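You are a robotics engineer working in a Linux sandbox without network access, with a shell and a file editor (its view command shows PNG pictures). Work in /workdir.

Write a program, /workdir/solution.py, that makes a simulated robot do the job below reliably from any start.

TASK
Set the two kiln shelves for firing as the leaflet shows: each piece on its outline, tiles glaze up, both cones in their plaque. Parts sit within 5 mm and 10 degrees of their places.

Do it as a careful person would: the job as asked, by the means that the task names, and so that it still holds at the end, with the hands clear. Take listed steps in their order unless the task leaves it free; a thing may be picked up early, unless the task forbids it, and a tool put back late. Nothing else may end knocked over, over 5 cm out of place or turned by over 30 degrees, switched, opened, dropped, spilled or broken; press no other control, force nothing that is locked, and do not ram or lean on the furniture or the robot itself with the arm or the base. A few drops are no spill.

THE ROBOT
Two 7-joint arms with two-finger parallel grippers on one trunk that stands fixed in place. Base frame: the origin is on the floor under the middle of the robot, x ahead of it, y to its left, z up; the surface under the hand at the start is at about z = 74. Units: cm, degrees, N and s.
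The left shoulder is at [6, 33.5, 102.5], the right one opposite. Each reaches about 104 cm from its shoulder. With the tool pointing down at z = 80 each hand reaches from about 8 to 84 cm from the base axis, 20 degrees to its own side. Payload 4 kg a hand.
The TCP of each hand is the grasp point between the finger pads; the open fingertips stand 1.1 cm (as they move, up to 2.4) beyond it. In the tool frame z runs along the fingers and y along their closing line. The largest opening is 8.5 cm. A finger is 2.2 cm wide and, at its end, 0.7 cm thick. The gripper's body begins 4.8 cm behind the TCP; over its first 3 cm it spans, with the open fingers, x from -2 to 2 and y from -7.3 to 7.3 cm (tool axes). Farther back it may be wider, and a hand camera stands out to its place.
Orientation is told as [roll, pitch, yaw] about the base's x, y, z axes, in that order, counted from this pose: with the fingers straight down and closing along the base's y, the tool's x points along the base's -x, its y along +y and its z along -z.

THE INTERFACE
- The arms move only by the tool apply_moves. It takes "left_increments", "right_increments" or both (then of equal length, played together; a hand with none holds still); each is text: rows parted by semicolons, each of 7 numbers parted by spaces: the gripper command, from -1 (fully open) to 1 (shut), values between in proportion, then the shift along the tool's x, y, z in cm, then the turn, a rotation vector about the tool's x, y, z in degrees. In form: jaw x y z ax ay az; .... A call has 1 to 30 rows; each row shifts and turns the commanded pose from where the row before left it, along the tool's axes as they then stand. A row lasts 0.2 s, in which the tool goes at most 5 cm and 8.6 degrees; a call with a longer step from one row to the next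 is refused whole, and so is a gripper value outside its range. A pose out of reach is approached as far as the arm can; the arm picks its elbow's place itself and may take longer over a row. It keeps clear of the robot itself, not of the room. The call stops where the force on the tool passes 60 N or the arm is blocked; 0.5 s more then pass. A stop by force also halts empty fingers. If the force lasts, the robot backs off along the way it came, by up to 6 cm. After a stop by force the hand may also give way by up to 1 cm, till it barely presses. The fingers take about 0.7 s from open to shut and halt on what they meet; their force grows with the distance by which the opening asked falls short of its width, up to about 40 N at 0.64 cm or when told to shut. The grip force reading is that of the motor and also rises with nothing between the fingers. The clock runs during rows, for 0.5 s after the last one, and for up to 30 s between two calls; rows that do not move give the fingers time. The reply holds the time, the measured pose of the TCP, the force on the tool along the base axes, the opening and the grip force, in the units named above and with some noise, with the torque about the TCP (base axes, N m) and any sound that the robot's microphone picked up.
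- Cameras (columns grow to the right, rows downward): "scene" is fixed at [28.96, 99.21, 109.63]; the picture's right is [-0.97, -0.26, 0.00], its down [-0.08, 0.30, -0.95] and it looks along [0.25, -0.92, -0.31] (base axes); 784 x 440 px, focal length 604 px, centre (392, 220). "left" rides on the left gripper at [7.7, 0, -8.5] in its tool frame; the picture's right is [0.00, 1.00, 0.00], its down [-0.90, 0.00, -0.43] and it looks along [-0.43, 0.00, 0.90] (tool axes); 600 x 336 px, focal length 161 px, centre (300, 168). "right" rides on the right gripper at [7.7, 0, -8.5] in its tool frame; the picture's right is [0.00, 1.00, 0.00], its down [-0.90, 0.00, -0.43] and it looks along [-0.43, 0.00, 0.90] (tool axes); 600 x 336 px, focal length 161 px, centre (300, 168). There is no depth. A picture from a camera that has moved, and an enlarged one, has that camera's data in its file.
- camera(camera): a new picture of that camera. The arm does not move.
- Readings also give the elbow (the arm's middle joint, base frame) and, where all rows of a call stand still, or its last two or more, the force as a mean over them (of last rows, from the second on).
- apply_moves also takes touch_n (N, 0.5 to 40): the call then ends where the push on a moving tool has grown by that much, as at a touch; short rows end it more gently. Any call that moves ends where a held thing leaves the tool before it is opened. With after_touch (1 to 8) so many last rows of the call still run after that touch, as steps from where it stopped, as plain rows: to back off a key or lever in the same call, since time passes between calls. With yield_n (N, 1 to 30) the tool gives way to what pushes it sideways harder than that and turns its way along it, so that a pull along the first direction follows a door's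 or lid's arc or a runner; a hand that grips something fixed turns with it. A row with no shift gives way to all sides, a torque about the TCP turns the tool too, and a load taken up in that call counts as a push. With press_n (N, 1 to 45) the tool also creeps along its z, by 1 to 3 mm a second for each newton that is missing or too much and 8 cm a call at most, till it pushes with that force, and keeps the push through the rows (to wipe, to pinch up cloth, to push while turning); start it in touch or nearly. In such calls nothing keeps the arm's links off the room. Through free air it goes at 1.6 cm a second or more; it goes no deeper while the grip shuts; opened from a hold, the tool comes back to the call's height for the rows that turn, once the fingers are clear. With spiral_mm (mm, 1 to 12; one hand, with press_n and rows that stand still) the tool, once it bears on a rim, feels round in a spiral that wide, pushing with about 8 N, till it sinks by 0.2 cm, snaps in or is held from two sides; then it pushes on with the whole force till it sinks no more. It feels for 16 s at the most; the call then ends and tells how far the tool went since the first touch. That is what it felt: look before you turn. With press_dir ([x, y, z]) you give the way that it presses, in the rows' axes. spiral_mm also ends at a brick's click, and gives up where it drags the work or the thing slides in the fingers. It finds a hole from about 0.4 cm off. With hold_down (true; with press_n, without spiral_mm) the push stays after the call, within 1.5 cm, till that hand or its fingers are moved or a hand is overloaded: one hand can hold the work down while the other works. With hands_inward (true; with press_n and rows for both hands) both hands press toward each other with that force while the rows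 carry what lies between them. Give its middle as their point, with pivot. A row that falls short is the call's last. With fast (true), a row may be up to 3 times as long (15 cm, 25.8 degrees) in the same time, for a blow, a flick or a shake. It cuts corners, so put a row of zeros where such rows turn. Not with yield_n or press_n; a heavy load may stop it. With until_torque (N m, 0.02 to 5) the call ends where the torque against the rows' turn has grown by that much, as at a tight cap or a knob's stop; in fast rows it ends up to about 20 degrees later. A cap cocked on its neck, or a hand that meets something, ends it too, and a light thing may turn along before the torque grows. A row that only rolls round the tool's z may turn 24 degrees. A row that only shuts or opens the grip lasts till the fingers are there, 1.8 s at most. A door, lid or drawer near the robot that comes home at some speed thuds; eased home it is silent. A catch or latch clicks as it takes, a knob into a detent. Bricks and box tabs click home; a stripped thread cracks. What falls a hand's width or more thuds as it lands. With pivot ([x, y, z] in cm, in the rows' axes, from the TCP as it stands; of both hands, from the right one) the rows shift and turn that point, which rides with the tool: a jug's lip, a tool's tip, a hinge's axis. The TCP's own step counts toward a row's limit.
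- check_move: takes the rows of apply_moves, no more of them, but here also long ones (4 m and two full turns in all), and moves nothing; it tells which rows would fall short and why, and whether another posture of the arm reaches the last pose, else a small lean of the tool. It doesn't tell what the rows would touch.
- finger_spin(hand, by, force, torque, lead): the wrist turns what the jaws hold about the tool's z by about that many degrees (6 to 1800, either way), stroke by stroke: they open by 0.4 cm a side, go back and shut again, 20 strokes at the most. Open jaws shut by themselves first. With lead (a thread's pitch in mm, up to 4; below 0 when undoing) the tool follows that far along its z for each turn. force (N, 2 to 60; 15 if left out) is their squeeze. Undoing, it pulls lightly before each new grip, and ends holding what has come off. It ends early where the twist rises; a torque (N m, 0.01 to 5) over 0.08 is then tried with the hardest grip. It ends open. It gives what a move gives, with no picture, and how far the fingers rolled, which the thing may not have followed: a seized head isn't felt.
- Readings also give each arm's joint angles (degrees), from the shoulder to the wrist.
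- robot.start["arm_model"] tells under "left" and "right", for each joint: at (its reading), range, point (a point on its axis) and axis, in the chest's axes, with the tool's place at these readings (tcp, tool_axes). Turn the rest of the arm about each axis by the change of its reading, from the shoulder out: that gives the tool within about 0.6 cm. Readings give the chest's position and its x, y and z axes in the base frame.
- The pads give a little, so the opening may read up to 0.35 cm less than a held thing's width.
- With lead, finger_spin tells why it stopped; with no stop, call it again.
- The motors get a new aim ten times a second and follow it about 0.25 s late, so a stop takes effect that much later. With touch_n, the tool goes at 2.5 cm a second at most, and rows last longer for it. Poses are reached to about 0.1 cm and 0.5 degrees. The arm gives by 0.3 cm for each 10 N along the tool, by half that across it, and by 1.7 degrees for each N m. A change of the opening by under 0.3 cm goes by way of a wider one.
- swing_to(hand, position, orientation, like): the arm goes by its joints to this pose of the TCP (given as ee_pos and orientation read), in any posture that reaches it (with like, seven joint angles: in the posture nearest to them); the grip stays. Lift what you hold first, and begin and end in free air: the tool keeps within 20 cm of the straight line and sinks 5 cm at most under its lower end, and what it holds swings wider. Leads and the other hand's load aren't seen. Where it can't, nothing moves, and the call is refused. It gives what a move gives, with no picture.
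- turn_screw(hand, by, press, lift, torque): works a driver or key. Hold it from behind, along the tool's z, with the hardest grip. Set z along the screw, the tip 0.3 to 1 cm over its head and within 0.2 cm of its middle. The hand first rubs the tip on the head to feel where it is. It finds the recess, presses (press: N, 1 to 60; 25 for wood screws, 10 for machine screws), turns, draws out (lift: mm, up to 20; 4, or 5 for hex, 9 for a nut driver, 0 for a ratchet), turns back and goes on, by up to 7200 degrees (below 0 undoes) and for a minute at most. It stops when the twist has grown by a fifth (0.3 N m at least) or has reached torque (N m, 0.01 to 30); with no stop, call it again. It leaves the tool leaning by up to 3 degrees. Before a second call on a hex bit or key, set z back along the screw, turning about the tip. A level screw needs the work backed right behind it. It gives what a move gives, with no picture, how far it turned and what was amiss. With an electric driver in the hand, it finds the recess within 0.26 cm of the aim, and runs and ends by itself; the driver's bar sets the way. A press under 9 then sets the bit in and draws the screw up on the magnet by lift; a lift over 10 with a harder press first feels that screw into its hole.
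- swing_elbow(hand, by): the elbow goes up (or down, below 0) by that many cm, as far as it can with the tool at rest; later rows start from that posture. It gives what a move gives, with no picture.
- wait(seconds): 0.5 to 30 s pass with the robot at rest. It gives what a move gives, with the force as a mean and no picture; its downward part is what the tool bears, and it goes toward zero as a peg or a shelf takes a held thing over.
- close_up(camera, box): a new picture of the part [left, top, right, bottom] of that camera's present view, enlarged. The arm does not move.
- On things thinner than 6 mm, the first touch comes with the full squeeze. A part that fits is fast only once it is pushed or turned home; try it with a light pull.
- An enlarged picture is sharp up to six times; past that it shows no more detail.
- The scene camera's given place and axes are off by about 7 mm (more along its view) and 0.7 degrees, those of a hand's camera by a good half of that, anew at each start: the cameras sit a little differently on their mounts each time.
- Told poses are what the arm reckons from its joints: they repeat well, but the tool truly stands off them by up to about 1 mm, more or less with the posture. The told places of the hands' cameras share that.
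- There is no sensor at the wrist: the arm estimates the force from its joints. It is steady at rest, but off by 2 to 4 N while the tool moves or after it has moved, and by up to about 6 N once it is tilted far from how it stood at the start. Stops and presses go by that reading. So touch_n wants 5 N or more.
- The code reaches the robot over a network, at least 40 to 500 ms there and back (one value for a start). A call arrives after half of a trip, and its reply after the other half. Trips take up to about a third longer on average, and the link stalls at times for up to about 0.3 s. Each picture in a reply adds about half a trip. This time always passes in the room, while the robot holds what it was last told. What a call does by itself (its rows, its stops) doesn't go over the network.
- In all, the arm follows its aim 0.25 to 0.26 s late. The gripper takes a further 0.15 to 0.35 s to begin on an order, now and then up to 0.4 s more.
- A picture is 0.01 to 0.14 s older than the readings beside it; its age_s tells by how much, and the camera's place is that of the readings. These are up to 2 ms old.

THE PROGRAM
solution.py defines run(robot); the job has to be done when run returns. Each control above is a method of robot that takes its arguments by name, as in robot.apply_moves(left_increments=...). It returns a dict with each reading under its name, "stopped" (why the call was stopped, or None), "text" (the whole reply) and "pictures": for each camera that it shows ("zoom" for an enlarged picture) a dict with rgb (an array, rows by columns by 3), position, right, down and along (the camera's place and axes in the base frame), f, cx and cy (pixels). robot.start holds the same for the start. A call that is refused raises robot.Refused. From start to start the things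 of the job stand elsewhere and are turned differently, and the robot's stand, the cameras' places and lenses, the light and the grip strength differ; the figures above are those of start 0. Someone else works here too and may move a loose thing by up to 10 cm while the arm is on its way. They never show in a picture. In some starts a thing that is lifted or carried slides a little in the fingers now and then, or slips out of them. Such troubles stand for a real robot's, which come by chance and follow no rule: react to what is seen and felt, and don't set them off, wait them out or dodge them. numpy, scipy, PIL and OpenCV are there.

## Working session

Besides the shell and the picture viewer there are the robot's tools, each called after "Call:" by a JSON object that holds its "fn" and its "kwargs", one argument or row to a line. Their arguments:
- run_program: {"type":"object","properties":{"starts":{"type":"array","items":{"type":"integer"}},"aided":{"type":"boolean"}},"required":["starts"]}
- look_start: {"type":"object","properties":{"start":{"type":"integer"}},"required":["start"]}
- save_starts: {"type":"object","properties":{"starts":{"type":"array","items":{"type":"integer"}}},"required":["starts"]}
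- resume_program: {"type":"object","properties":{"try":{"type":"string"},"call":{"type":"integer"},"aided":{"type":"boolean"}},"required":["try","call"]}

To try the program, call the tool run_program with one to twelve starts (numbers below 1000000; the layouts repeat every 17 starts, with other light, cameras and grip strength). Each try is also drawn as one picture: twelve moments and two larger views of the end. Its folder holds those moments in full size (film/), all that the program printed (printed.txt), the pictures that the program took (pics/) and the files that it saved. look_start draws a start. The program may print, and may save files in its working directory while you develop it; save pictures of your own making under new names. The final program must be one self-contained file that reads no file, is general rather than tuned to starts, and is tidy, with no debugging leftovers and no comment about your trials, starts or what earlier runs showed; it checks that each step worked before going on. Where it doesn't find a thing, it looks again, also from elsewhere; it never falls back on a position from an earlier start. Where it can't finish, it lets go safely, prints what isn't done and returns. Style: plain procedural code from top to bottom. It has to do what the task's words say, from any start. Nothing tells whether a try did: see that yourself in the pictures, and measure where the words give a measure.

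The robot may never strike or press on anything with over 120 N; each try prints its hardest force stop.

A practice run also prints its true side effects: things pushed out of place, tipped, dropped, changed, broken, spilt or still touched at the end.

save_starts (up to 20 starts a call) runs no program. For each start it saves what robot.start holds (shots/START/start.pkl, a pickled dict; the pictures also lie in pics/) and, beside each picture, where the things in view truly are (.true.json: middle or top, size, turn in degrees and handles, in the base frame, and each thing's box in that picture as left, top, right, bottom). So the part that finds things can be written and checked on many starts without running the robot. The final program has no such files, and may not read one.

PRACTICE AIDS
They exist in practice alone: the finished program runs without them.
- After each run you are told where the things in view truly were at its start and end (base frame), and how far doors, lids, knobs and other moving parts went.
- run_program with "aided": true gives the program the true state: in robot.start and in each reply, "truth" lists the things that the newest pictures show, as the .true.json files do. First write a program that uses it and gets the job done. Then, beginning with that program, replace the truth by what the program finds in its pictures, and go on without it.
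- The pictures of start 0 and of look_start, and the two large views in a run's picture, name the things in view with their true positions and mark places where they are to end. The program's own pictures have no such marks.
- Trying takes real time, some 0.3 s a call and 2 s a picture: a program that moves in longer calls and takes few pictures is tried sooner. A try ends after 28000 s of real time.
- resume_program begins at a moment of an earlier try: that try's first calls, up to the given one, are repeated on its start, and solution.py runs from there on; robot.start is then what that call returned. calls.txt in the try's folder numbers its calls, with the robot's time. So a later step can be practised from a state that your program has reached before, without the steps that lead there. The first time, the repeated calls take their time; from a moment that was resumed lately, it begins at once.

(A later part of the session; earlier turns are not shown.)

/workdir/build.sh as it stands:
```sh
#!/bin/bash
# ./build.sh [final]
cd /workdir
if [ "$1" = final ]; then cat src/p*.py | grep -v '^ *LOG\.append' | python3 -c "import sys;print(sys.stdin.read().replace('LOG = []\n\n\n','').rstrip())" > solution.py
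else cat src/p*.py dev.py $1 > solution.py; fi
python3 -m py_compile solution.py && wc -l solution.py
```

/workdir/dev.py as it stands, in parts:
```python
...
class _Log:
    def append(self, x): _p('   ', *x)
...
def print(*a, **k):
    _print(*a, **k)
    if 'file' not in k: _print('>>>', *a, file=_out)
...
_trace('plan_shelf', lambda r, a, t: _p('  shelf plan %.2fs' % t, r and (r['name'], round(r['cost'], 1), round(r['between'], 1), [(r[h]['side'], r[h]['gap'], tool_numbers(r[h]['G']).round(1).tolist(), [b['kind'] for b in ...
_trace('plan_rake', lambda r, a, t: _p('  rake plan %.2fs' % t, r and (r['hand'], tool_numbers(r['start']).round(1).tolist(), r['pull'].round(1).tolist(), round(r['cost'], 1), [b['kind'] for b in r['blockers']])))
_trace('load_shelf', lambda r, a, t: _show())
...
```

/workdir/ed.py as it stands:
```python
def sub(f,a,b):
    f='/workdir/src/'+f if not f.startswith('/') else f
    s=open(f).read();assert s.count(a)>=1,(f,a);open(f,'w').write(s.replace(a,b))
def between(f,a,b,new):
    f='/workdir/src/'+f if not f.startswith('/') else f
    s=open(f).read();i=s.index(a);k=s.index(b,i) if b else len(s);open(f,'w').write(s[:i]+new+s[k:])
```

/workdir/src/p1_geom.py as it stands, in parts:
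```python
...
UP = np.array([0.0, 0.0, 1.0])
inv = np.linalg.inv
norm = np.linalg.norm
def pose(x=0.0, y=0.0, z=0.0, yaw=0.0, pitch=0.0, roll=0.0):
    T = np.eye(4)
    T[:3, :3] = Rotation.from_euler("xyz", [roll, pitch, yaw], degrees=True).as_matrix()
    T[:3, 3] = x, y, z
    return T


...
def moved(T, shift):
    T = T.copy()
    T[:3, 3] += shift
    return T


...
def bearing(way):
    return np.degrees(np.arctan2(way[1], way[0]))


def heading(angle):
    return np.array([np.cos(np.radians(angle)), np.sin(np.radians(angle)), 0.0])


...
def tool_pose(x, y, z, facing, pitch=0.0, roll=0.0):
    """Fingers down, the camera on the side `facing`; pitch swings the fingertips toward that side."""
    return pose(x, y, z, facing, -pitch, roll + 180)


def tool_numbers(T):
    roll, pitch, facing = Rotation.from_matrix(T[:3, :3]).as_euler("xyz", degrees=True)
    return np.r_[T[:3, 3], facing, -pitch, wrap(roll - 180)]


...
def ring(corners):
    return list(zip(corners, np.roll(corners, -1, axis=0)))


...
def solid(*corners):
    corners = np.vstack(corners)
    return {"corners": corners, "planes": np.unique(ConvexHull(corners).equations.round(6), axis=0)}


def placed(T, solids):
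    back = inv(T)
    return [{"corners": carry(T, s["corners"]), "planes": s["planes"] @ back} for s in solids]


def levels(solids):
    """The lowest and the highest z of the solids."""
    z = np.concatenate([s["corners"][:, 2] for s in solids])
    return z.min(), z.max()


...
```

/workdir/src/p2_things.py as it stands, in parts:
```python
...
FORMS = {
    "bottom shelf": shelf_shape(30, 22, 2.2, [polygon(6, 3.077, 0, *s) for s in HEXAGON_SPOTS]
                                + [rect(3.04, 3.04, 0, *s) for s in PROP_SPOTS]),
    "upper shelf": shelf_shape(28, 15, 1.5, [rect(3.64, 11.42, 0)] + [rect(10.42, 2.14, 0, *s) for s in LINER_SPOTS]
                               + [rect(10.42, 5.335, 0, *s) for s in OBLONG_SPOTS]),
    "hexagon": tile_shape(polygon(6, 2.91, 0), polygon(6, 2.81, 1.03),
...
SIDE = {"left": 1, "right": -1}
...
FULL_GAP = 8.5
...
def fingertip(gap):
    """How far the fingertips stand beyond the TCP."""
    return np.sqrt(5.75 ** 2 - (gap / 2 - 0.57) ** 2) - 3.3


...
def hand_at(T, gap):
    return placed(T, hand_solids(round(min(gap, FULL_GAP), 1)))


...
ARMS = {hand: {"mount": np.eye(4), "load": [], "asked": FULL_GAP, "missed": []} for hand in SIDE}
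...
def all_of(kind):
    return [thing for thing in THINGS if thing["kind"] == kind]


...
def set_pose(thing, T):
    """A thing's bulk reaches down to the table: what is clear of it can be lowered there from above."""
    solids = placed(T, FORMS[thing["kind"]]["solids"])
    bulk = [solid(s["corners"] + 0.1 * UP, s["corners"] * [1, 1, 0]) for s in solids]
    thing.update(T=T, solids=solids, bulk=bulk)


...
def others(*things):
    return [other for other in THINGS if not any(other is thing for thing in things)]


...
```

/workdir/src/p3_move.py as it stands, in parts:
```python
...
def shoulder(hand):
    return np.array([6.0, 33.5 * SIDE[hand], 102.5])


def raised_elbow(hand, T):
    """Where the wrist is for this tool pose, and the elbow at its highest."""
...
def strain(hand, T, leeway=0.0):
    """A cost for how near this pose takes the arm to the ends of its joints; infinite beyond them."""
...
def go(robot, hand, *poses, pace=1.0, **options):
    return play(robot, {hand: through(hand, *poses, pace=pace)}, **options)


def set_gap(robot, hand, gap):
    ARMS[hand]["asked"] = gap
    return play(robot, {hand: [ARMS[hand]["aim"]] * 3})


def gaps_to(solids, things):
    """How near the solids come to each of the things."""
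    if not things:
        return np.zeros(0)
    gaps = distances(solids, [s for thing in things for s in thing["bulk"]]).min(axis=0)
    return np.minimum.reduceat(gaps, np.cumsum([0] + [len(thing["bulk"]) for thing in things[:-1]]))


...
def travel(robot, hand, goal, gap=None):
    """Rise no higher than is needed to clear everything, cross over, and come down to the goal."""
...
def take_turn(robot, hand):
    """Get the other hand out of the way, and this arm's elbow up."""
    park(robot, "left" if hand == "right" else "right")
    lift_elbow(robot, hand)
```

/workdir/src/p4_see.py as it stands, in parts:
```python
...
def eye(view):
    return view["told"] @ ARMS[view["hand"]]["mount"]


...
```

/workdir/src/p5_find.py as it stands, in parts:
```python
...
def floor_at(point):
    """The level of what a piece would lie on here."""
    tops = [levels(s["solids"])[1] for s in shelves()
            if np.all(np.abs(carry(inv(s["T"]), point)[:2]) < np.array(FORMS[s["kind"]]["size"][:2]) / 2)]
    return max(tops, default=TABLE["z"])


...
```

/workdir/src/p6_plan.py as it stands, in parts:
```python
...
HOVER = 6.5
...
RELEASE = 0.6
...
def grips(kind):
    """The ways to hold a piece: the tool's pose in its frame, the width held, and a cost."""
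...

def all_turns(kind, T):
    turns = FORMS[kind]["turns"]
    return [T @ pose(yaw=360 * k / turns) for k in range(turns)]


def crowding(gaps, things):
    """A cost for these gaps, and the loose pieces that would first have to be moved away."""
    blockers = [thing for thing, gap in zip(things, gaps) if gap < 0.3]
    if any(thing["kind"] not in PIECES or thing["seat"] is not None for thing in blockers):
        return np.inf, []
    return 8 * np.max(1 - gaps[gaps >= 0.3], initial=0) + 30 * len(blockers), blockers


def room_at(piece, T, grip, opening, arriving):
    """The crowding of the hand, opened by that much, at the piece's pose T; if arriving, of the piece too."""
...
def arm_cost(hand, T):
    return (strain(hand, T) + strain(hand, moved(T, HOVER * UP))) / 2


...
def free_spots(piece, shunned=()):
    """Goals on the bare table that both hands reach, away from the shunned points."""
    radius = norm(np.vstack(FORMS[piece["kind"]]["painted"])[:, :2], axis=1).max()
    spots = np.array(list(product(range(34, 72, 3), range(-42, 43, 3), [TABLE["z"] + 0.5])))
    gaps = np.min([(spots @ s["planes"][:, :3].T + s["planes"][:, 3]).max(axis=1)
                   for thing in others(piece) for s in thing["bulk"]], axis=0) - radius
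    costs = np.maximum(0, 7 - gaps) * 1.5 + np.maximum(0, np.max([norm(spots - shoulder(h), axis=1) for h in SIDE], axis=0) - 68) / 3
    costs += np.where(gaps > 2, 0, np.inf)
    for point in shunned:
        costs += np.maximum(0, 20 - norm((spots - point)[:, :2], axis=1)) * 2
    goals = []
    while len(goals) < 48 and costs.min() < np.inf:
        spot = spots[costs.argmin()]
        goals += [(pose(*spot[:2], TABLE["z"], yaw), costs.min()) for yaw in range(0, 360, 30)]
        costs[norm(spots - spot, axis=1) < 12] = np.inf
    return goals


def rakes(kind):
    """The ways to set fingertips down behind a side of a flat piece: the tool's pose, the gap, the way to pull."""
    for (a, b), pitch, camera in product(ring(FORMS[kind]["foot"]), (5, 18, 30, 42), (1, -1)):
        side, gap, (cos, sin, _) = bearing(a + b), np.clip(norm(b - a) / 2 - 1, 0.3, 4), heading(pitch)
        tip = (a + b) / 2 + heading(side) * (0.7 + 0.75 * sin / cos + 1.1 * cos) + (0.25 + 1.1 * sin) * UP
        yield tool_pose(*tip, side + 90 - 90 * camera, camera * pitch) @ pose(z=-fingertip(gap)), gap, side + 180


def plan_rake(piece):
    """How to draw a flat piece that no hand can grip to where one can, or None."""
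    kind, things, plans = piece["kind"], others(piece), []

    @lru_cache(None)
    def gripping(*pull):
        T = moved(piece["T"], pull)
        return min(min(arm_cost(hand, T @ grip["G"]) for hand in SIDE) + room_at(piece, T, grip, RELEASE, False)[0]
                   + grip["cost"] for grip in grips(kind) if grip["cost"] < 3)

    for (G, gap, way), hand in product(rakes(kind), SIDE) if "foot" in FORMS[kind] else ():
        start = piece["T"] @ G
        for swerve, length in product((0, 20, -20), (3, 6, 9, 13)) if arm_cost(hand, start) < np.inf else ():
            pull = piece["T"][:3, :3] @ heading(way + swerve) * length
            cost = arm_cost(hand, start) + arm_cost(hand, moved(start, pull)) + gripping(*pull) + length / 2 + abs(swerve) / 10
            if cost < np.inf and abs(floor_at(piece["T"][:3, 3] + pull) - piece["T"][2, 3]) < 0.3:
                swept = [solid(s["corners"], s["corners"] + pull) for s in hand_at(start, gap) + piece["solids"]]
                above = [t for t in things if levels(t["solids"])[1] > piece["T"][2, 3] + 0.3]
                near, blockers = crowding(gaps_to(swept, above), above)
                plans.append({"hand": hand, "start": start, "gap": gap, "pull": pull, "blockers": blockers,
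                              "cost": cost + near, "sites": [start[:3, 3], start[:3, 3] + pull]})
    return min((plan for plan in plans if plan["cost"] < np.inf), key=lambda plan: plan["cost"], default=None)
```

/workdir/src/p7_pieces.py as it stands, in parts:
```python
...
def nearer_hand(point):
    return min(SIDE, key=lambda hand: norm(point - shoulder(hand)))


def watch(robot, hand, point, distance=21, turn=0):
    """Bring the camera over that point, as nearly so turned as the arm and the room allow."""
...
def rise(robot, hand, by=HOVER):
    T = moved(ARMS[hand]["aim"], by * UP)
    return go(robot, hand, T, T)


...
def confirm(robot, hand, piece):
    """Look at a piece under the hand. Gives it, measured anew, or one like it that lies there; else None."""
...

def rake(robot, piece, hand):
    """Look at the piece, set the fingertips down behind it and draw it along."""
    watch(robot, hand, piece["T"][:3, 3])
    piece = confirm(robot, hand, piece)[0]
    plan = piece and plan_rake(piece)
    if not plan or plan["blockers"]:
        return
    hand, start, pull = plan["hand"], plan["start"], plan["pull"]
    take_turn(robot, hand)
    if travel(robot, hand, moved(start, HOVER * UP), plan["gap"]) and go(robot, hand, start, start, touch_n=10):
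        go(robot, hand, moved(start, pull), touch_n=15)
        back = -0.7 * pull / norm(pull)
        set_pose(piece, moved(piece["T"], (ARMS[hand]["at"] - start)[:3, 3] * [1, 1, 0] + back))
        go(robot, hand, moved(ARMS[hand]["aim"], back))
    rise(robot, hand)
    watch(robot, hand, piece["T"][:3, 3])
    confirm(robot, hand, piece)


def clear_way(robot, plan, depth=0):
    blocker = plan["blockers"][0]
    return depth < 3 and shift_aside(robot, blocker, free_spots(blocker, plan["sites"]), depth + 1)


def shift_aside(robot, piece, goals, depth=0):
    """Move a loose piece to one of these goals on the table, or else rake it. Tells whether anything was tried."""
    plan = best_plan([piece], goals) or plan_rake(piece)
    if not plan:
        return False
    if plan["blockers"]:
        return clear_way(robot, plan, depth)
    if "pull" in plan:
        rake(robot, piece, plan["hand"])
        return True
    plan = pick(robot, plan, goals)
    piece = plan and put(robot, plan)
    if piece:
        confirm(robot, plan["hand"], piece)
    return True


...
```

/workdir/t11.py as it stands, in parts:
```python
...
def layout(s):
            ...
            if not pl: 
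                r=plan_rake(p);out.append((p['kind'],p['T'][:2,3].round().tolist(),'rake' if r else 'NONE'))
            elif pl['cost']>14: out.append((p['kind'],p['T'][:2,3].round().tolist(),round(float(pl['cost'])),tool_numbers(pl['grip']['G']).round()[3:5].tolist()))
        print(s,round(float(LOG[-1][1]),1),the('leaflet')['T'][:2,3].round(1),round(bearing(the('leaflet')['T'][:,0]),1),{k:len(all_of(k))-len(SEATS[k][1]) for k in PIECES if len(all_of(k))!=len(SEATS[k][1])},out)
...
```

```bash
cd /workdir && python3 - <<'E'
from ed import *
between('p6_plan.py','def rakes(kind)',None,'''def rakes(kind):
    """The ways to set fingertips down behind a side of a flat piece."""
    for (a, b), pitch, camera in product(ring(FORMS[kind].get("foot", [])), (5, 18, 30, 42), (1, -1)):
        side, gap, (cos, sin, _) = bearing(a + b), np.clip(norm(b - a) / 2 - 1, 0.3, 4), heading(pitch)
        tip = (a + b) / 2 + heading(side) * (0.7 + 0.75 * sin / cos + 1.1 * cos) + (0.25 + 1.1 * sin) * UP
        yield {"G": tool_pose(*tip, side + 90 - 90 * camera, camera * pitch) @ pose(z=-fingertip(gap)),
               "gap": gap, "shut": gap, "way": side + 180, "turn": np.eye(4), "cost": 0}


def pinches(kind):
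    """The grips set on askew, so that the piece may turn as the fingers shut."""
    for grip, askew in product(grips(kind), (14, -14, 26, -26, 38, -38)):
        spot, (cos, sin, _) = pose(*grip["G"][:2, 3]), heading(abs(askew))
        gap = min((grip["width"] + 2.2 * sin) / cos, 2 * radius_of(kind)) + 0.8
        turn = spot @ pose(yaw=askew) @ inv(spot)
        if gap < FULL_GAP:
            yield {"G": turn @ grip["G"], "gap": gap, "shut": grip["width"] - 1, "way": None, "turn": turn,
                   "cost": abs(askew) / 6 + grip["cost"] / 3}


def plan_tow(piece):
    """How to draw a piece that no hand can lift along the table to where one can, or None."""
    kind, options = piece["kind"], []
    above = [t for t in others(piece) if levels(t["solids"])[1] > piece["T"][2, 3] + 0.3]
    for hold, hand in product([*rakes(kind), *pinches(kind)], SIDE):
        start = piece["T"] @ hold["G"]
        cost = hold["cost"] + arm_cost(hand, start)
        if cost < np.inf and crowding(gaps_to(hand_at(start, hold["gap"]), above), above)[0] < np.inf:
            way = bearing(shoulder(hand) - start[:3, 3]) if hold["way"] is None else bearing(piece["T"][:, 0]) + hold["way"]
            for swerve, length in product((0, 20, -20), (3, 6, 9, 13, 18, 23)):
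                pull = heading(way + swerve) * length
                end = moved(piece["T"] @ hold["turn"], pull)
                if abs(floor_at(end[:3, 3]) - end[2, 3]) < 0.3:
                    options.append({**hold, "hand": hand, "start": start, "pull": pull, "end": end,
                                    "sites": [start[:3, 3], end[:3, 3]],
                                    "cost": cost + arm_cost(hand, moved(start, pull)) + length / 3 + abs(swerve) / 10})
    best, least = None, np.inf
    for plan in sorted(options, key=lambda plan: plan["cost"])[:400]:
        body = hand_at(plan["start"], plan["gap"]) + piece["solids"] + placed(plan["turn"], [])
        onward = [(min(arm_cost(hand, plan["end"] @ grip["G"]) for hand in SIDE) + grip["cost"], grip)
                  for grip in grips(kind) if grip["cost"] < 3 and plan["cost"] < least]
        onward = min((cost + room_at(piece, plan["end"], grip, RELEASE, False)[0] for cost, grip in onward
                      if plan["cost"] + cost < least), default=np.inf)
        if plan["cost"] + onward < least:
            body = hand_at(plan["start"], plan["gap"]) + piece["solids"] + placed(piece["T"] @ plan["turn"], FORMS[kind]["solids"])
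            near, blockers = crowding(gaps_to([solid(s["corners"], s["corners"] + plan["pull"]) for s in body], above), above)
            if plan["cost"] + onward + near < least:
                best, least = {**plan, "blockers": blockers}, plan["cost"] + onward + near
    return best
''')
sub('p6_plan.py','''        body = hand_at(plan["start"], plan["gap"]) + piece["solids"] + placed(plan["turn"], [])
''','')
sub('p6_plan.py','''    radius = norm(np.vstack(FORMS[piece["kind"]]["painted"])[:, :2], axis=1).max()
''','')
sub('p6_plan.py','axis=0) - radius\n','axis=0) - radius_of(piece["kind"])\n')
sub('p6_plan.py','def all_turns','''def radius_of(kind):
    return norm(FORMS[kind]["solids"][0]["corners"][:, :2], axis=1).max()


def all_turns''')
between('p7_pieces.py','def rake(robot','def clear_way','''def tow(robot, piece, hand):
    """Look at the piece, set the fingers down behind it or round it, and draw it along the table."""
    watch(robot, hand, piece["T"][:3, 3])
    piece = confirm(robot, hand, piece)[0]
    plan = piece and plan_tow(piece)
    if not plan or plan["blockers"]:
        return
    hand, start, pull = plan["hand"], plan["start"], plan["pull"]
    take_turn(robot, hand)
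    if travel(robot, hand, moved(start, HOVER * UP), plan["gap"]) and go(robot, hand, start, start, touch_n=10):
        set_gap(robot, hand, plan["shut"])
        go(robot, hand, moved(start, pull), touch_n=15)
        set_gap(robot, hand, plan["gap"])
        back = -0.7 * pull / norm(pull) * (plan["shut"] == plan["gap"])
        set_pose(piece, moved(plan["end"], (ARMS[hand]["at"] - start)[:3, 3] * [1, 1, 0] - pull + back))
        go(robot, hand, moved(ARMS[hand]["aim"], back))
    rise(robot, hand)
    watch(robot, hand, piece["T"][:3, 3])
    confirm(robot, hand, piece)


''')
sub('p7_pieces.py','plan_rake(piece)','plan_tow(piece)')
sub('p7_pieces.py','rake(robot, piece','tow(robot, piece')
sub('p7_pieces.py','or else rake it','or else tow it')
sub('/workdir/dev.py','plan_rake','plan_tow')
sub('/workdir/dev.py',"r['pull'].round(1).tolist(),","r['pull'].round(1).tolist(), round(r['gap'], 1), round(r['shut'], 1),")
sub('/workdir/t11.py',"r=plan_rake(p);out.append((p['kind'],p['T'][:2,3].round().tolist(),'rake' if r else 'NONE'))","t=time.time();r=plan_tow(p);out.append((p['kind'],p['T'][:2,3].round().tolist(),'%.1fs'%(time.time()-t),(tool_numbers(r['start']).round()[3:5].tolist(),r['pull'].round()[:2].tolist(),'rake' if r['way'] else 'pinch %d'%bearing(r['turn'][:,0]),[b['kind'] for b in r['blockers']]) if r else 'NONE'))")
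sub('/workdir/t11.py',"pl['cost']>14","pl['cost']>24")
E
python3 t11.py
```

```text
0 2.3 [79.9  2.6] 0.1 {} [('liner', [81.0, 37.0], '4.8s', ([50.0, 22.0], [-3.0, -1.0], 'pinch -38', []))]
1 2.2 [80.2 -0. ] 0.2 {} []
2 2.1 [79.8 13.4] -0.1 {'cone': -1} []
3 2.7 [78.  -3.7] 5.1 {} [('liner', [92.0, 24.0], '0.1s', ([-16.0, 45.0], [-3.0, 0.0], 'pinch -38', []))]
4 2.6 [83.6  0.2] -0.5 {'plaque': -1} [('liner', [93.0, 30.0], '0.1s', 'NONE'), ('hexagon', [97.0, -27.0], '0.2s', 'NONE')]
5 2.2 [80.2 -4.3] -0.7 {} []
6 2.3 [80.1 -5. ] -0.1 {} []
7 2.3 [80.6 -8.4] 0.1 {'oblong': -1} [('oblong', [69.0, 20.0], '1.8s', ([-78.0, 5.0], [1.0, 9.0], 'rake', ['liner']))]
8 2.3 [80.1 -0.1] -0.3 {'oblong': -1} [('prop', [84.0, -27.0], '0.3s', ([45.0, 32.0], [-3.0, -0.0], 'pinch -26', [])), ('liner', [90.0, 30.0], '0.7s', ([5.0, 30.0], [-13.0, -1.0], 'rake', ['liner']))]
9 2.3 [80.1  5. ] -0.1 {} []
10 2.4 [80.   5.1] 0.2 {} []
11 2.4 [80.1 -0.2] -0.1 {'oblong': -1} [('plaque', [65.0, 34.0], '1.0s', 'NONE')]
12 2.3 [80.  -4.8] -1.1 {} [('oblong', [85.0, 26.0], '0.7s', ([44.0, 45.0], [-3.0, 1.0], 'pinch -26', [])), ('prop', [90.0, -32.0], '0.2s', ([18.0, 32.0], [-6.0, -0.0], 'pinch 13', []))]
13 2.1 [80.  10.1] 0.2 {'prop': -1, 'plaque': -1} [('liner', [87.0, 39.0], 28, [180.0, 45.0])]
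14 2.3 [80.4  2.8] -0.2 {} []
15 2.4 [79. -9.] 1.4 {} []
16 2.2 [79.5 -8.1] -1.3 {} [('oblong', [66.0, 14.0], '2.2s', ([-96.0, -5.0], [2.0, -9.0], 'rake', ['prop']))]
```

```bash
cd /workdir && python3 - <<'E'
from ed import *
sub('p6_plan.py','abs(askew) / 6 +','abs(askew) / 3 +')
E
cat > t8.py <<'E'
from t11 import *
for s,kind,xy in ((4,'liner',(93,30)),(4,'hexagon',(97,-27))):
    layout(s);p=min(all_of(kind),key=lambda t:norm(t['T'][:2,3]-xy));h=nearer_hand(p['T'][:3,3])
    print(s,kind,p['T'][:3,3].round(1),round(bearing(p['T'][:,0])))
    for g in [*rakes(kind),*pinches(kind)]:
        T=p['T']@g['G'];n=tool_numbers(T)
        sp=norm(raised_elbow(h,T)[0]-shoulder(h))
        if sp<75:
            fing=hand_at(T,g['gap']);th=others(p);gp=gaps_to(fing,th)
            print('  ',g['way'],n.round(1),round(g['gap'],1),'span %.1f'%sp,round(strain(h,T),1),round(strain(h,moved(T,HOVER*UP)),1),[(t['kind'],round(float(x),1)) for t,x in zip(th,gp) if x<1],round(levels(fing)[0]-74,2))
E
python3 t8.py
```

```text
4 liner [92.9 29.7 73.9] 81
   90.0 [94.7 29.4 76.7 -9.3 30.   0. ] 4.0 span 73.5 inf inf [] 0.19
   90.0 [ 94.7  29.4  76.7 170.7 -30.    0. ] 4.0 span 73.5 inf inf [] 0.19
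   90.0 [94.5 29.4 76.6 -9.3 42.   0. ] 4.0 span 68.1 2.3 1.1 [] 0.19
   90.0 [ 94.5  29.4  76.6 170.7 -42.    0. ] 4.0 span 68.1 inf inf [] 0.19
   None [92.7 28.4 76.7 42.7 45.   0. ] 4.9 span 73.5 inf inf [('leaflet', 0.0)] 0.37
   None [93.  30.4 76.7 42.7 45.   0. ] 4.9 span 73.3 inf inf [('leaflet', 0.0)] 0.37
   None [92.4 26.4 76.7 42.7 45.   0. ] 4.9 span 73.7 inf inf [('leaflet', 0.0)] 0.37
   None [93.3 32.2 76.7 42.7 45.   0. ] 4.9 span 73.1 inf inf [] 0.37
   None [92.1 24.7 76.7 42.7 45.   0. ] 4.9 span 74.0 inf inf [('leaflet', 0.0)] 0.37
4 hexagon [ 97.  -27.5  73.9] 41
   150.0 [100.  -26.9  76.7  11.2  42.    0. ] 0.5 span 73.7 inf inf [('leaflet', 0.1)] 0.18
   150.0 [ 100.   -26.9   76.7 -168.8  -42.     0. ] 0.5 span 73.7 inf inf [('leaflet', 0.1)] 0.18
   None [ 96.4 -28.   76.5  15.2  32.    0. ] 6.6 span 74.5 inf inf [] 0.44
   None [ 96.4 -28.   76.5   3.2  32.    0. ] 6.6 span 74.1 inf inf [('leaflet', 0.4)] 0.44
   None [ 96.2 -28.2  76.4  27.2  45.    0. ] 6.6 span 70.9 4.2 4.0 [] 0.4
   None [ 96.2 -28.2  76.4  15.2  45.    0. ] 6.6 span 69.1 3.6 2.2 [] 0.4
   None [ 96.2 -28.2  76.4   3.2  45.    0. ] 6.6 span 68.5 3.6 2.2 [('leaflet', 0.7)] 0.4
   None [ 96.2 -27.2  76.5 175.2 -32.    0. ] 6.6 span 74.2 inf inf [('leaflet', 0.0)] 0.44
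   None [  96.2  -27.2   76.5 -172.8  -32.    -0. ] 6.6 span 74.0 inf inf [('leaflet', 0.0)] 0.44
   None [  96.2  -27.2   76.5 -160.8  -32.    -0. ] 6.6 span 74.7 inf inf [('leaflet', 0.5)] 0.44
   None [  96.4  -28.    76.5 -164.8  -32.    -0. ] 6.6 span 74.5 inf inf [] 0.44
   None [  96.4  -28.    76.5 -176.8  -32.     0. ] 6.6 span 74.1 inf inf [('leaflet', 0.4)] 0.44
   None [ 96.2 -27.2  76.5  -4.8  32.    0. ] 6.6 span 74.2 inf inf [('leaflet', 0.0)] 0.44
   None [ 96.2 -27.2  76.5   7.2  32.    0. ] 6.6 span 74.0 inf inf [('leaflet', 0.0)] 0.44
   None [ 96.2 -27.2  76.5  19.2  32.    0. ] 6.6 span 74.7 inf inf [('leaflet', 0.5)] 0.44
   None [ 95.9 -27.2  76.4  -4.8  45.    0. ] 6.6 span 68.7 3.5 2.1 [('leaflet', 0.0)] 0.4
   None [ 95.9 -27.2  76.4 -32.8  45.    0. ] 6.6 span 73.9 inf inf [('leaflet', 0.0)] 0.4
   None [ 95.9 -27.2  76.4   7.2  45.    0. ] 6.6 span 68.4 3.5 2.1 [('leaflet', 0.1)] 0.4
   None [ 95.9 -27.2  76.4  19.2  45.    0. ] 6.6 span 69.4 3.5 2.4 [('leaflet', 0.7)] 0.4
```

```bash
cd /workdir && python3 - <<'E'
from ed import *
between('p6_plan.py','def plan_tow',None,'''def grip_cost(piece, T):
    """What the easiest grip on the piece would cost at this pose. Out of reach, nearer counts as better."""
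    least = min(norm((T[:3, 3] - shoulder(hand))[:2]) for hand in SIDE) - 40
    least = least if least > 33 else np.inf
    costs = [(grip["cost"] + min(arm_cost(hand, T @ grip["G"]) for hand in SIDE), k)
             for k, grip in enumerate(grips(piece["kind"])) if grip["cost"] < 4.5]
    for cost, k in sorted(costs):
        if cost < least:
            least = min(least, cost + room_at(piece, T, grips(piece["kind"])[k], RELEASE, False)[0])
    return least


def plan_tow(piece):
    """How to draw a piece that no hand can lift along the table to where one can, or None."""
    kind, options = piece["kind"], []
    above = [t for t in others(piece) if levels(t["solids"])[1] > piece["T"][2, 3] + 0.3]
    for hold, hand in product([*rakes(kind), *pinches(kind)], SIDE):
        start = piece["T"] @ hold["G"]
        cost = hold["cost"] + arm_cost(hand, start)
        if cost < np.inf and crowding(gaps_to(hand_at(start, hold["gap"]), above), above)[0] < np.inf:
            way = bearing(shoulder(hand) - start[:3, 3]) if hold["way"] is None else bearing(piece["T"][:, 0]) + hold["way"]
            for swerve, length in product((0, 20, -20), (4, 7, 10, 14, 18)):
                pull = heading(way + swerve) * length
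                end = moved(piece["T"] @ hold["turn"], pull)
                options.append({**hold, "hand": hand, "start": start, "pull": pull, "end": end,
                                "sites": [start[:3, 3], end[:3, 3]],
                                "cost": cost + arm_cost(hand, moved(start, pull)) + length / 3 + abs(swerve) / 10})
    best, least = None, np.inf
    for plan in sorted(options, key=lambda plan: plan["cost"])[:300]:
        if plan["cost"] + 3 < least and abs(floor_at(plan["end"][:3, 3]) - plan["end"][2, 3]) < 0.3:
            cost = plan["cost"] + grip_cost(piece, plan["end"])
            if cost < least:
                body = hand_at(plan["start"], plan["gap"]) + piece["solids"] + placed(piece["T"] @ plan["turn"], FORMS[kind]["solids"])
                near, blockers = crowding(gaps_to([solid(s["corners"], s["corners"] + plan["pull"]) for s in body], above), above)
                if cost + near < least:
                    best, least = {**plan, "blockers": blockers}, cost + near
    return best
''')
E
python3 t11.py | grep '(('
```

```text
(no output)
```

```bash
cd /workdir && python3 t11.py | grep -v '\[\]$'
```

```text
0 2.3 [79.9  2.6] 0.1 {} [('liner', [81.0, 37.0], '0.8s', ([-2.0, 18.0], [-4.0, -1.0], 'rake', []))]
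3 2.7 [78.  -3.7] 5.1 {} [('liner', [92.0, 24.0], '0.1s', 'NONE')]
4 2.6 [83.6  0.2] -0.5 {'plaque': -1} [('liner', [93.0, 30.0], '0.1s', ([-9.0, 42.0], [-4.0, 1.0], 'rake', [])), ('hexagon', [97.0, -27.0], '0.1s', ([27.0, 45.0], [-7.0, -0.0], 'pinch -13', []))]
7 2.3 [80.6 -8.4] 0.1 {'oblong': -1} [('oblong', [69.0, 20.0], '1.4s', ([-78.0, 5.0], [1.0, 7.0], 'rake', []))]
8 2.3 [80.1 -0.1] -0.3 {'oblong': -1} [('prop', [84.0, -27.0], '0.1s', ([57.0, 45.0], [-4.0, -0.0], 'pinch -13', [])), ('liner', [90.0, 30.0], '0.6s', ([-47.0, 45.0], [-4.0, 0.0], 'pinch 38', []))]
11 2.4 [80.1 -0.2] -0.1 {'oblong': -1} [('plaque', [65.0, 34.0], '1.6s', 'NONE')]
12 2.3 [80.  -4.8] -1.1 {} [('oblong', [85.0, 26.0], '1.4s', ([-20.0, 30.0], [-7.0, 2.0], 'rake', ['liner'])), ('prop', [90.0, -32.0], '0.1s', ([18.0, 32.0], [-4.0, -0.0], 'pinch 13', []))]
13 2.1 [80.  10.1] 0.2 {'prop': -1, 'plaque': -1} [('liner', [87.0, 39.0], 28, [180.0, 45.0])]
16 2.2 [79.5 -8.1] -1.3 {} [('oblong', [66.0, 14.0], '2.8s', ([-96.0, -5.0], [2.0, -10.0], 'rake', ['prop']))]
```

```bash
cd /workdir && python3 - <<'E'
from ed import *
sub('p6_plan.py','for swerve, length in product((0, 20, -20), (4, 7, 10, 14, 18)):','for swerve, length in product(hold["swerves"], (4, 7, 10, 14, 18)):')
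sub('p6_plan.py','"way": side + 180, "turn"','"way": side + 180, "swerves": (0, 20, -20), "turn"')
sub('p6_plan.py','"way": None, "turn": turn,\n                   ','"way": None, "swerves": (0, 35, -35),\n                   "turn": turn, ')
sub('p6_plan.py','14, -14, 26, -26, 38, -38','14, -14, 26, -26, 38, -38, 48, -48')
sub('p6_plan.py','+ length / 3 +','+ abs(length - 7) / 3 +')
E
python3 t11.py | grep -v '\[\]$'; ./build.sh
```

```text
0 2.3 [79.9  2.6] 0.1 {} [('liner', [81.0, 37.0], '1.2s', ([-2.0, 18.0], [-4.0, -1.0], 'rake', []))]
3 2.7 [78.  -3.7] 5.1 {} [('liner', [92.0, 24.0], '0.2s', ([-26.0, 45.0], [-4.0, 0.0], 'pinch -48', []))]
4 2.6 [83.6  0.2] -0.5 {'plaque': -1} [('liner', [93.0, 30.0], '0.2s', ([33.0, 45.0], [-7.0, 0.0], 'pinch -48', [])), ('hexagon', [97.0, -27.0], '0.1s', ([27.0, 45.0], [-7.0, -0.0], 'pinch -13', []))]
7 2.3 [80.6 -8.4] 0.1 {'oblong': -1} [('oblong', [69.0, 20.0], '1.4s', ([-78.0, 5.0], [1.0, 7.0], 'rake', []))]
8 2.3 [80.1 -0.1] -0.3 {'oblong': -1} [('prop', [84.0, -27.0], '0.2s', ([57.0, 45.0], [-4.0, -0.0], 'pinch -13', [])), ('liner', [90.0, 30.0], '1.1s', ([-37.0, 45.0], [-4.0, 0.0], 'pinch 48', []))]
11 2.4 [80.1 -0.2] -0.1 {'oblong': -1} [('plaque', [65.0, 34.0], '1.9s', 'NONE')]
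12 2.3 [80.  -4.8] -1.1 {} [('oblong', [85.0, 26.0], '1.0s', ([44.0, 45.0], [-3.0, 3.0], 'pinch -26', [])), ('prop', [90.0, -32.0], '0.1s', ([18.0, 32.0], [-7.0, -0.0], 'pinch 13', []))]
13 2.1 [80.  10.1] 0.2 {'prop': -1, 'plaque': -1} [('liner', [87.0, 39.0], 28, [180.0, 45.0])]
16 2.2 [79.5 -8.1] -1.3 {} [('oblong', [66.0, 14.0], '2.8s', ([-96.0, -5.0], [2.0, -10.0], 'rake', ['prop']))]
1658 solution.py
```

Call:
{"fn": "run_program", "kwargs": {
  "starts": [0]
}}

```text
start 0: the program ran to its end; ended at 811 s after 535 calls; force stops 0; side effects: none; picture: runs/020_start0/film.png
truly, at the start (base frame, cm): bottom shelf middle [58.0, -14.5, 75.1], turned -89.0 degrees; upper shelf middle [49.9, 23.0, 78.2], turned -67.0 degrees; small hexagon middle [40.5, -23.6, 74.5], turned -2.0 degrees; small hexagon middle [69.3, -55.6, 74.5], turned 91.0 degrees; small hexagon middle [75.9, -27.3, 74.5], turned -124.0 degrees; small hexagon middle [45.8, -35.8, 74.5], turned -137.0 degrees; small hexagon middle [44.0, -45.9, 74.5], turned 149.0 degrees; small hexagon middle [60.3, -41.5, 74.5], turned 56.0 degrees; small hexagon middle [70.8, -46.4, 74.5], turned 178.0 degrees; small hexagon middle [87.4, -44.4, 74.5], turned 101.0 degrees; shelf prop middle [68.7, -37.6, 76.5], turned 119.0 degrees; shelf prop middle [75.1, -0.7, 76.5], turned -137.0 degrees; shelf prop middle [74.5, -17.0, 76.5], turned -29.0 degrees; shelf prop middle [70.5, 6.8, 76.5], turned -159.0 degrees; small oblong middle [75.1, 46.4, 74.5], turned 95.0 degrees; short liner middle [80.7, 36.8, 74.5], turned -92.0 degrees
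truly, at the end (base frame, cm): bottom shelf middle [58.0, -14.5, 75.1], turned -89.0 degrees; upper shelf middle [58.0, -14.6, 82.0], turned -89.0 degrees; small hexagon middle [57.9, -8.7, 76.7], turned 90.0 degrees; small hexagon middle [51.2, -20.5, 76.7], turned 151.0 degrees; small hexagon middle [64.5, -8.7, 76.7], turned -89.0 degrees; small hexagon middle [54.5, -14.6, 76.7], turned -90.0 degrees; small hexagon middle [61.3, -14.5, 76.7], turned 91.0 degrees; small hexagon middle [51.2, -8.7, 76.7], turned 151.0 degrees; small hexagon middle [64.6, -20.1, 76.7], turned 91.0 degrees; shelf prop middle [52.2, -2.7, 78.7], turned 91.0 degrees; shelf prop middle [52.6, -26.5, 78.7], turned 180.0 degrees; shelf prop middle [63.4, -2.6, 78.7], turned 1.0 degrees; small oblong middle [54.5, -22.8, 83.3], turned -89.0 degrees; short liner middle [62.3, -22.9, 83.3], turned -89.0 degrees; witness cone middle [60.8, -14.6, 86.4], turned -90.0 degrees; small oblong middle [61.5, -6.3, 83.3], turned -90.0 degrees
Both shelves are set.
```

View /workdir/runs/020_start0/film.png

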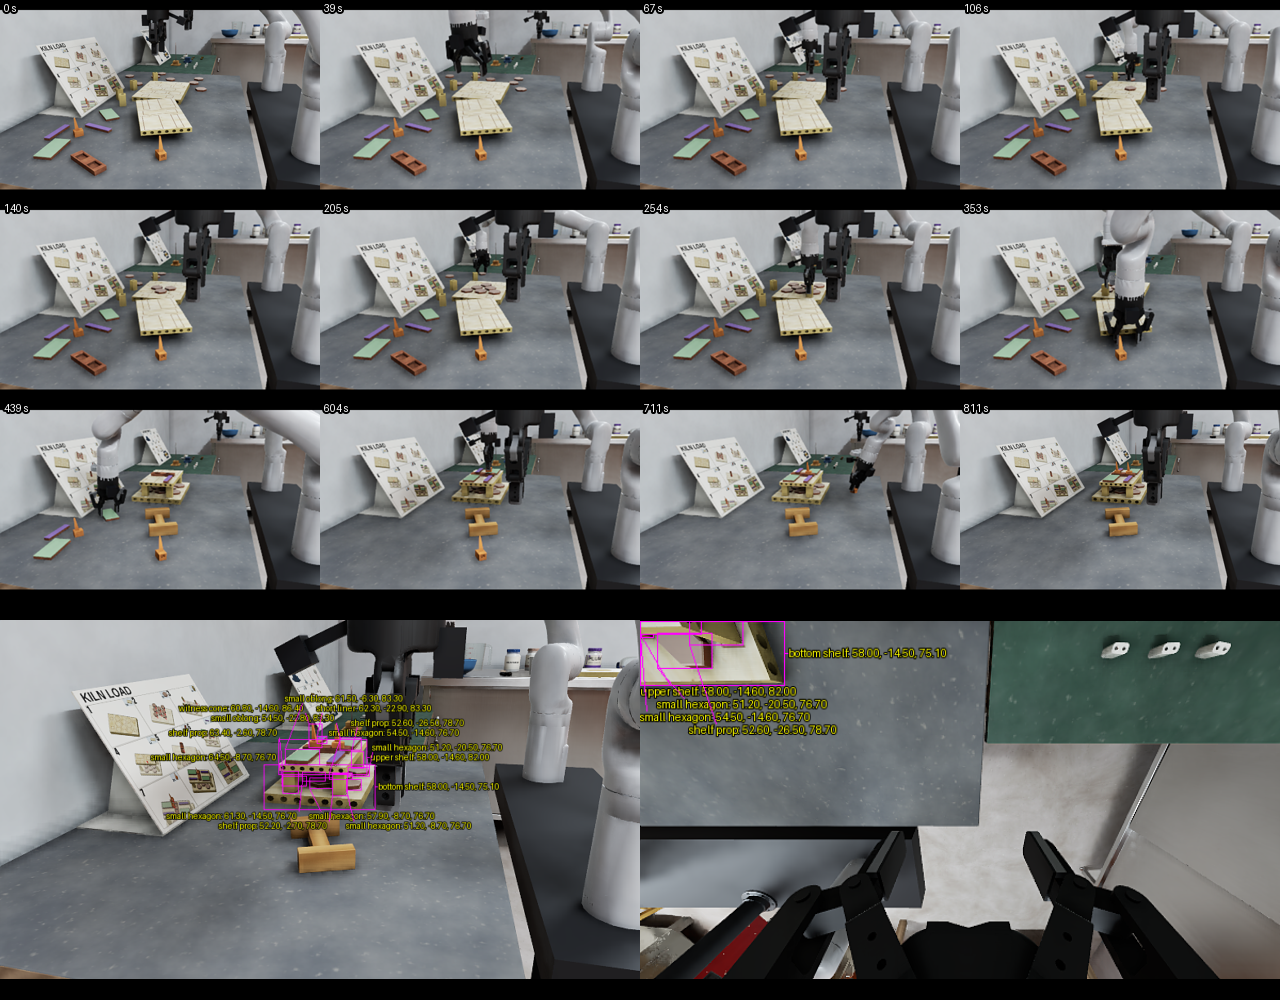

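```bash
cd /workdir; ls runs/020_start0 runs/020_start0/film; grep -nE "seat|inspect|>>>|shelf|pressure|tow plan|rake|real|cone turns|in hand cone" runs/020_start0/log.txt | grep -v "measure\|THINGS" | sed 's/np.float64//g' | cut -c1-200
```

```text
runs/020_start0:
calls.txt
film
film.png
log.txt
pics
printed.txt
solution.py
st003.pkl
st005.pkl
st007.pkl
st009.pkl
st012.pkl
st014.pkl
st016.pkl
st018.pkl
st021.pkl
st023.pkl
st025.pkl
st027.pkl
st031.pkl
st033.pkl
st035.pkl
st037.pkl
st040.pkl
st041.pkl
st045.pkl
st046.pkl
st051.pkl
st052.pkl
st054.pkl
st055.pkl
st059.pkl
st060.pkl
st065.pkl
st066.pkl
st068.pkl
st069.pkl
st073.pkl
st074.pkl
st079.pkl
st080.pkl
st082.pkl
st083.pkl
st087.pkl
st088.pkl
st093.pkl
st094.pkl
st096.pkl
st097.pkl
st101.pkl
st102.pkl
st107.pkl
st108.pkl
st110.pkl
st111.pkl
st115.pkl
st116.pkl
st121.pkl
st122.pkl
st124.pkl
st125.pkl
st129.pkl
st130.pkl
st135.pkl
st136.pkl
st138.pkl
st139.pkl
st143.pkl
st144.pkl
st149.pkl
st150.pkl
st153.pkl
st154.pkl
st158.pkl
st159.pkl
st164.pkl
st165.pkl
st167.pkl
st168.pkl
st172.pkl
st173.pkl
st178.pkl
st179.pkl
st182.pkl
st183.pkl
st187.pkl
st188.pkl
st193.pkl
st194.pkl
st197.pkl
st198.pkl
st202.pkl
st203.pkl
st208.pkl
st209.pkl
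st211.pkl
st212.pkl
st214.pkl
st215.pkl
st219.pkl
st220.pkl
st221.pkl
st222.pkl
st228.pkl
st229.pkl
st232.pkl
st233.pkl
st235.pkl
st236.pkl
st241.pkl
st242.pkl
st246.pkl
st247.pkl
st251.pkl
st252.pkl
st257.pkl
st258.pkl
st260.pkl
st261.pkl
st265.pkl
st266.pkl
st271.pkl
st272.pkl
st274.pkl
st275.pkl
st279.pkl
st280.pkl
st285.pkl
st286.pkl
st288.pkl
st289.pkl
st294.pkl
st295.pkl
st300.pkl
st301.pkl
st303.pkl
st304.pkl
st313.pkl
st314.pkl
st316.pkl
st317.pkl
st321.pkl
st326.pkl
st327.pkl
st329.pkl
st330.pkl
st334.pkl
st339.pkl
st340.pkl
st343.pkl
st344.pkl
st348.pkl
st349.pkl
st354.pkl
st355.pkl
st358.pkl
st359.pkl
st363.pkl
st367.pkl
st369.pkl
st373.pkl
st375.pkl
st377.pkl
st379.pkl
st381.pkl
st388.pkl
st389.pkl
st393.pkl
st397.pkl
st399.pkl
st401.pkl
st405.pkl
st407.pkl
st409.pkl
st411.pkl
st413.pkl
st420.pkl
st421.pkl
st425.pkl
st427.pkl
st432.pkl
st433.pkl
st436.pkl
st437.pkl
st439.pkl
st440.pkl
st444.pkl
st446.pkl
st448.pkl
st450.pkl
st452.pkl
st460.pkl
st461.pkl
st465.pkl
st469.pkl
st471.pkl
st473.pkl
st475.pkl
st477.pkl
st484.pkl
st485.pkl
st489.pkl
st494.pkl
st495.pkl
st498.pkl
st499.pkl
st501.pkl
st502.pkl
st504.pkl
st505.pkl
st507.pkl
st508.pkl
st512.pkl
st513.pkl
st518.pkl
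st519.pkl
st521.pkl
st522.pkl
st524.pkl
st525.pkl
st527.pkl
st528.pkl
st530.pkl
st531.pkl
st533.pkl
st534.pkl

runs/020_start0/film:
00_0s.png
01_39s.png
02_67s.png
03_106s.png
04_140s.png
05_205s.png
06_254s.png
07_353s.png
08_439s.png
09_604s.png
10_711s.png
11_811s.png
105:    seat hexagon 0 [0.11 0.05]
135:    seat hexagon 1 [0.07 0.26]
161:    seat hexagon 2 [0.06 0.43]
187:    seat hexagon 3 [0.11 0.04]
212:    seat hexagon 4 [0.12 0.12]
241:    seat hexagon 5 [0.1  0.14]
266:    seat hexagon 6 [0.13 0.01]
292:    seat hexagon 7 [0.2  1.13]
318:    seat prop 0 [0.09 0.05]
343:    seat prop 1 [0.1  0.16]
370:    seat prop 2 [0.1  1.81]
397:    seat prop 3 [0.06 1.5 ]
404:    inspect hexagon 0 0.88 False [0.19 0.27]
405:    inspect hexagon 1 0.99 False [0.07 0.39]
406:    inspect hexagon 2 0.84 False [0.12 0.23]
407:    inspect hexagon 3 0.77 False [0.1  0.25]
408:    inspect hexagon 4 0.61 False [0.25 0.26]
409:    inspect hexagon 5 0.75 False [0.08 0.44]
410:    inspect hexagon 6 0.63 False [0.27 0.36]
411:    inspect hexagon 7 0.7 False [0.2  0.44]
412:    inspect prop 0 0.91 False [0.11 0.32]
413:    inspect prop 1 0.87 False [0.12 0.15]
414:    inspect prop 2 0.84 False [0.13 1.29]
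415:    inspect prop 3 0.86 False [0.09 0.  ]
417:  shelf plan 1.03s ((0, 0, 1, 1), (4.3), (35.2), [(0, 5, [15.1, -0.0, -0.0, 180.0, 12.0, 0.0], []), (180, 5, [-15.1, 0.0, -0.0, -0.0, 12.0, 0.0], [])])
426:    see shelf [ 0.02  0.08 -0.07 -0.1  -0.35  0.76] 0.92
431:    pressure 17.50930415480459 every row is in reach
435:    see shelf [-0.34 -0.01 -0.39  0.18 -0.33  0.21] 0.97
440:    see shelf [ 0.32 -0.15 -0.01  0.43  1.16 -0.52] 0.99
444:    see shelf [-0.02 -0.03 -0.04 -0.15 -0.12  0.11] 0.97
451:    see shelf [-0.05 -0.05  0.02  0.04 -0.23 -0.18] 0.88
482:    seat plaque 0 [0.15 0.09]
514:    seat liner 0 [0.21 0.08]
542:    seat oblong 0 [0.12 0.37]
569:    seat oblong 1 [0.07 0.03]
573:  rake plan 0.75s ('left', [83.3, 36.8, 76.6, -2.3, 18.0, 0.0], [-4.0, 0.2, 0.0], (4.0), (4.0), (2.2), [])
580:  rake plan 0.69s ('left', [82.9, 36.8, 76.6, -2.4, 18.0, 0.0], [-3.8, -1.2, 0.0], (4.0), (4.0), (3.9), [])
599:    cone turns [(1.0), (0.37), (0.77), (0.34)]
606:    in hand cone [-0.08 -0.13 -0.01  0.02  0.03  0.13] 0.98
618:    cone turns [(1.0), (0.35), (0.76), (0.41)]
671:    seat liner 1 [0.08 0.05]
679:    cone turns [(0.99), (0.43), (0.82), (0.49)]
686:    in hand cone [ 0.13  0.01  0.01 -0.02  0.03 -0.  ] 1.0
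693:    in hand cone [ 0.    0.    0.01 -0.02 -0.    0.01] 0.91
697:    in hand cone [-0.01  0.    0.01 -0.03  0.    0.02] 0.99
704:    in hand cone [-0.    0.    0.01 -0.02  0.   -0.  ] 0.98
708:    in hand cone [ 0.   -0.    0.01 -0.02  0.    0.  ] 0.98
712:    in hand cone [-0.    0.    0.01 -0.02  0.03  0.03] 0.98
716:    in hand cone [-0.01 -0.    0.01  0.01  0.01 -0.01] 0.95
720:    in hand cone [-0.   -0.    0.01  0.01  0.01 -0.01] 0.96
734:    cone turns [(1.0), (0.48), (0.81), (0.45)]
741:    in hand cone [ 0.04  0.01  0.01 -0.04  0.02  0.02] 0.99
748:    in hand cone [-0.    0.    0.   -0.02  0.02 -0.  ] 0.93
752:    in hand cone [-0.01  0.    0.   -0.03  0.03  0.02] 0.94
756:    in hand cone [-0.   -0.    0.01 -0.02  0.02 -0.01] 0.99
763:    in hand cone [ 0.    0.    0.01 -0.   -0.01 -0.01] 0.93
767:    in hand cone [ 0.    0.    0.   -0.02 -0.02  0.01] 0.98
771:    in hand cone [-0.    0.    0.   -0.02 -0.02  0.01] 0.97
775:    in hand cone [-0.    0.    0.   -0.01 -0.02  0.01] 0.97
779:    in hand cone [-0.    0.    0.   -0.01 -0.02  0.01] 0.98
793:    cone turns [(1.0), (0.36), (0.84), (0.31)]
800:    in hand cone [-0.03  0.02  0.01 -0.02  0.01  0.04] 0.97
804:    in hand cone [-0.   -0.    0.   -0.01  0.03  0.01] 1.0
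817:    cone turns [(0.99), (0.44), (0.86), (0.49)]
820:    seat cone 0 [0.16 0.22]
829:    cone turns [(0.81), (0.57), (0.68), (0.38)]
835:    cone turns [(0.76), (0.54), (0.66), (0.49)]
842:    in hand cone [ 0.01 -0.14 -0.   -0.01  0.02  0.08] 0.84
846:    in hand cone [ 0.   -0.01  0.   -0.01  0.01  0.04] 0.81
850:    in hand cone [-0.   -0.    0.    0.    0.01  0.1 ] 0.89
854:    in hand cone [-0.01  0.    0.    0.    0.01  0.07] 0.82
858:    in hand cone [ 0.   -0.   -0.   -0.01  0.01  0.03] 0.83
872:    cone turns [(0.97), (0.39), (0.74), (0.42)]
879:    in hand cone [-0.13 -0.13 -0.    0.03  0.06  0.13] 0.86
886:    in hand cone [ 0.   -0.01 -0.    0.03  0.05  0.13] 0.83
890:    in hand cone [-0.   -0.   -0.    0.03  0.03  0.11] 0.8
894:    in hand cone [ 0.   -0.   -0.    0.03  0.02  0.1 ] 0.82
898:    in hand cone [ 0.   -0.01 -0.    0.03  0.02  0.1 ] 0.81
902:    in hand cone [-0.01  0.01 -0.    0.03  0.01  0.13] 0.91
915:    cone turns [(0.95), (0.39), (0.73), (0.45)]
922:    in hand cone [-0.11 -0.13 -0.01 -0.01  0.04  0.07] 0.83
935:    cone turns [(0.99), (0.57), (0.7), (0.64)]
938:    seat cone 1 [0.11 1.39]
948:    inspect plaque 0 0.75 False [0.49 2.73]
949:    inspect liner 0 0.77 False [0.1 0.4]
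950:    inspect liner 1 0.84 False [0.17 0.21]
951:    inspect oblong 0 0.96 False [0.07 0.3 ]
952:    inspect oblong 1 0.87 False [0.05 0.24]
953:    inspect cone 0 0.92 False [0.05 1.03]
954:    inspect cone 1 0.92 False [0.04 0.25]
963:    seat plaque 0 [0.49 2.57]
992:    seat plaque 0 [0.04 0.35]
1001:    inspect plaque 0 0.73 False [0.05 0.58]
1002:    inspect liner 0 0.79 False [0.09 0.38]
1003:    inspect liner 1 0.85 False [0.17 0.23]
1004:    inspect oblong 0 0.96 False [0.05 0.37]
1005:    inspect oblong 1 0.9 False [0.05 0.21]
1006:    inspect cone 0 0.49 False [0.33 1.18]
1007:    inspect cone 1 0.55 False [0.37 7.86]
1014:    cone turns [(0.96), (0.55), (0.69), (0.69)]
1017:    seat cone 1 [0.07 0.07]
1026:    inspect plaque 0 0.67 False [0.05 0.9 ]
1027:    inspect liner 0 0.78 False [0.09 0.39]
1028:    inspect liner 1 0.81 False [0.16 0.05]
1029:    inspect oblong 0 0.94 False [0.04 0.29]
1030:    inspect oblong 1 0.88 False [0.05 0.23]
1031:    inspect cone 0 0.88 False [0.07 1.74]
1032:    inspect cone 1 0.93 False [0.04 0.11]
1035:>>> Both shelves are set.
1037:real 920.804931640625 cpu 39.691280944
```

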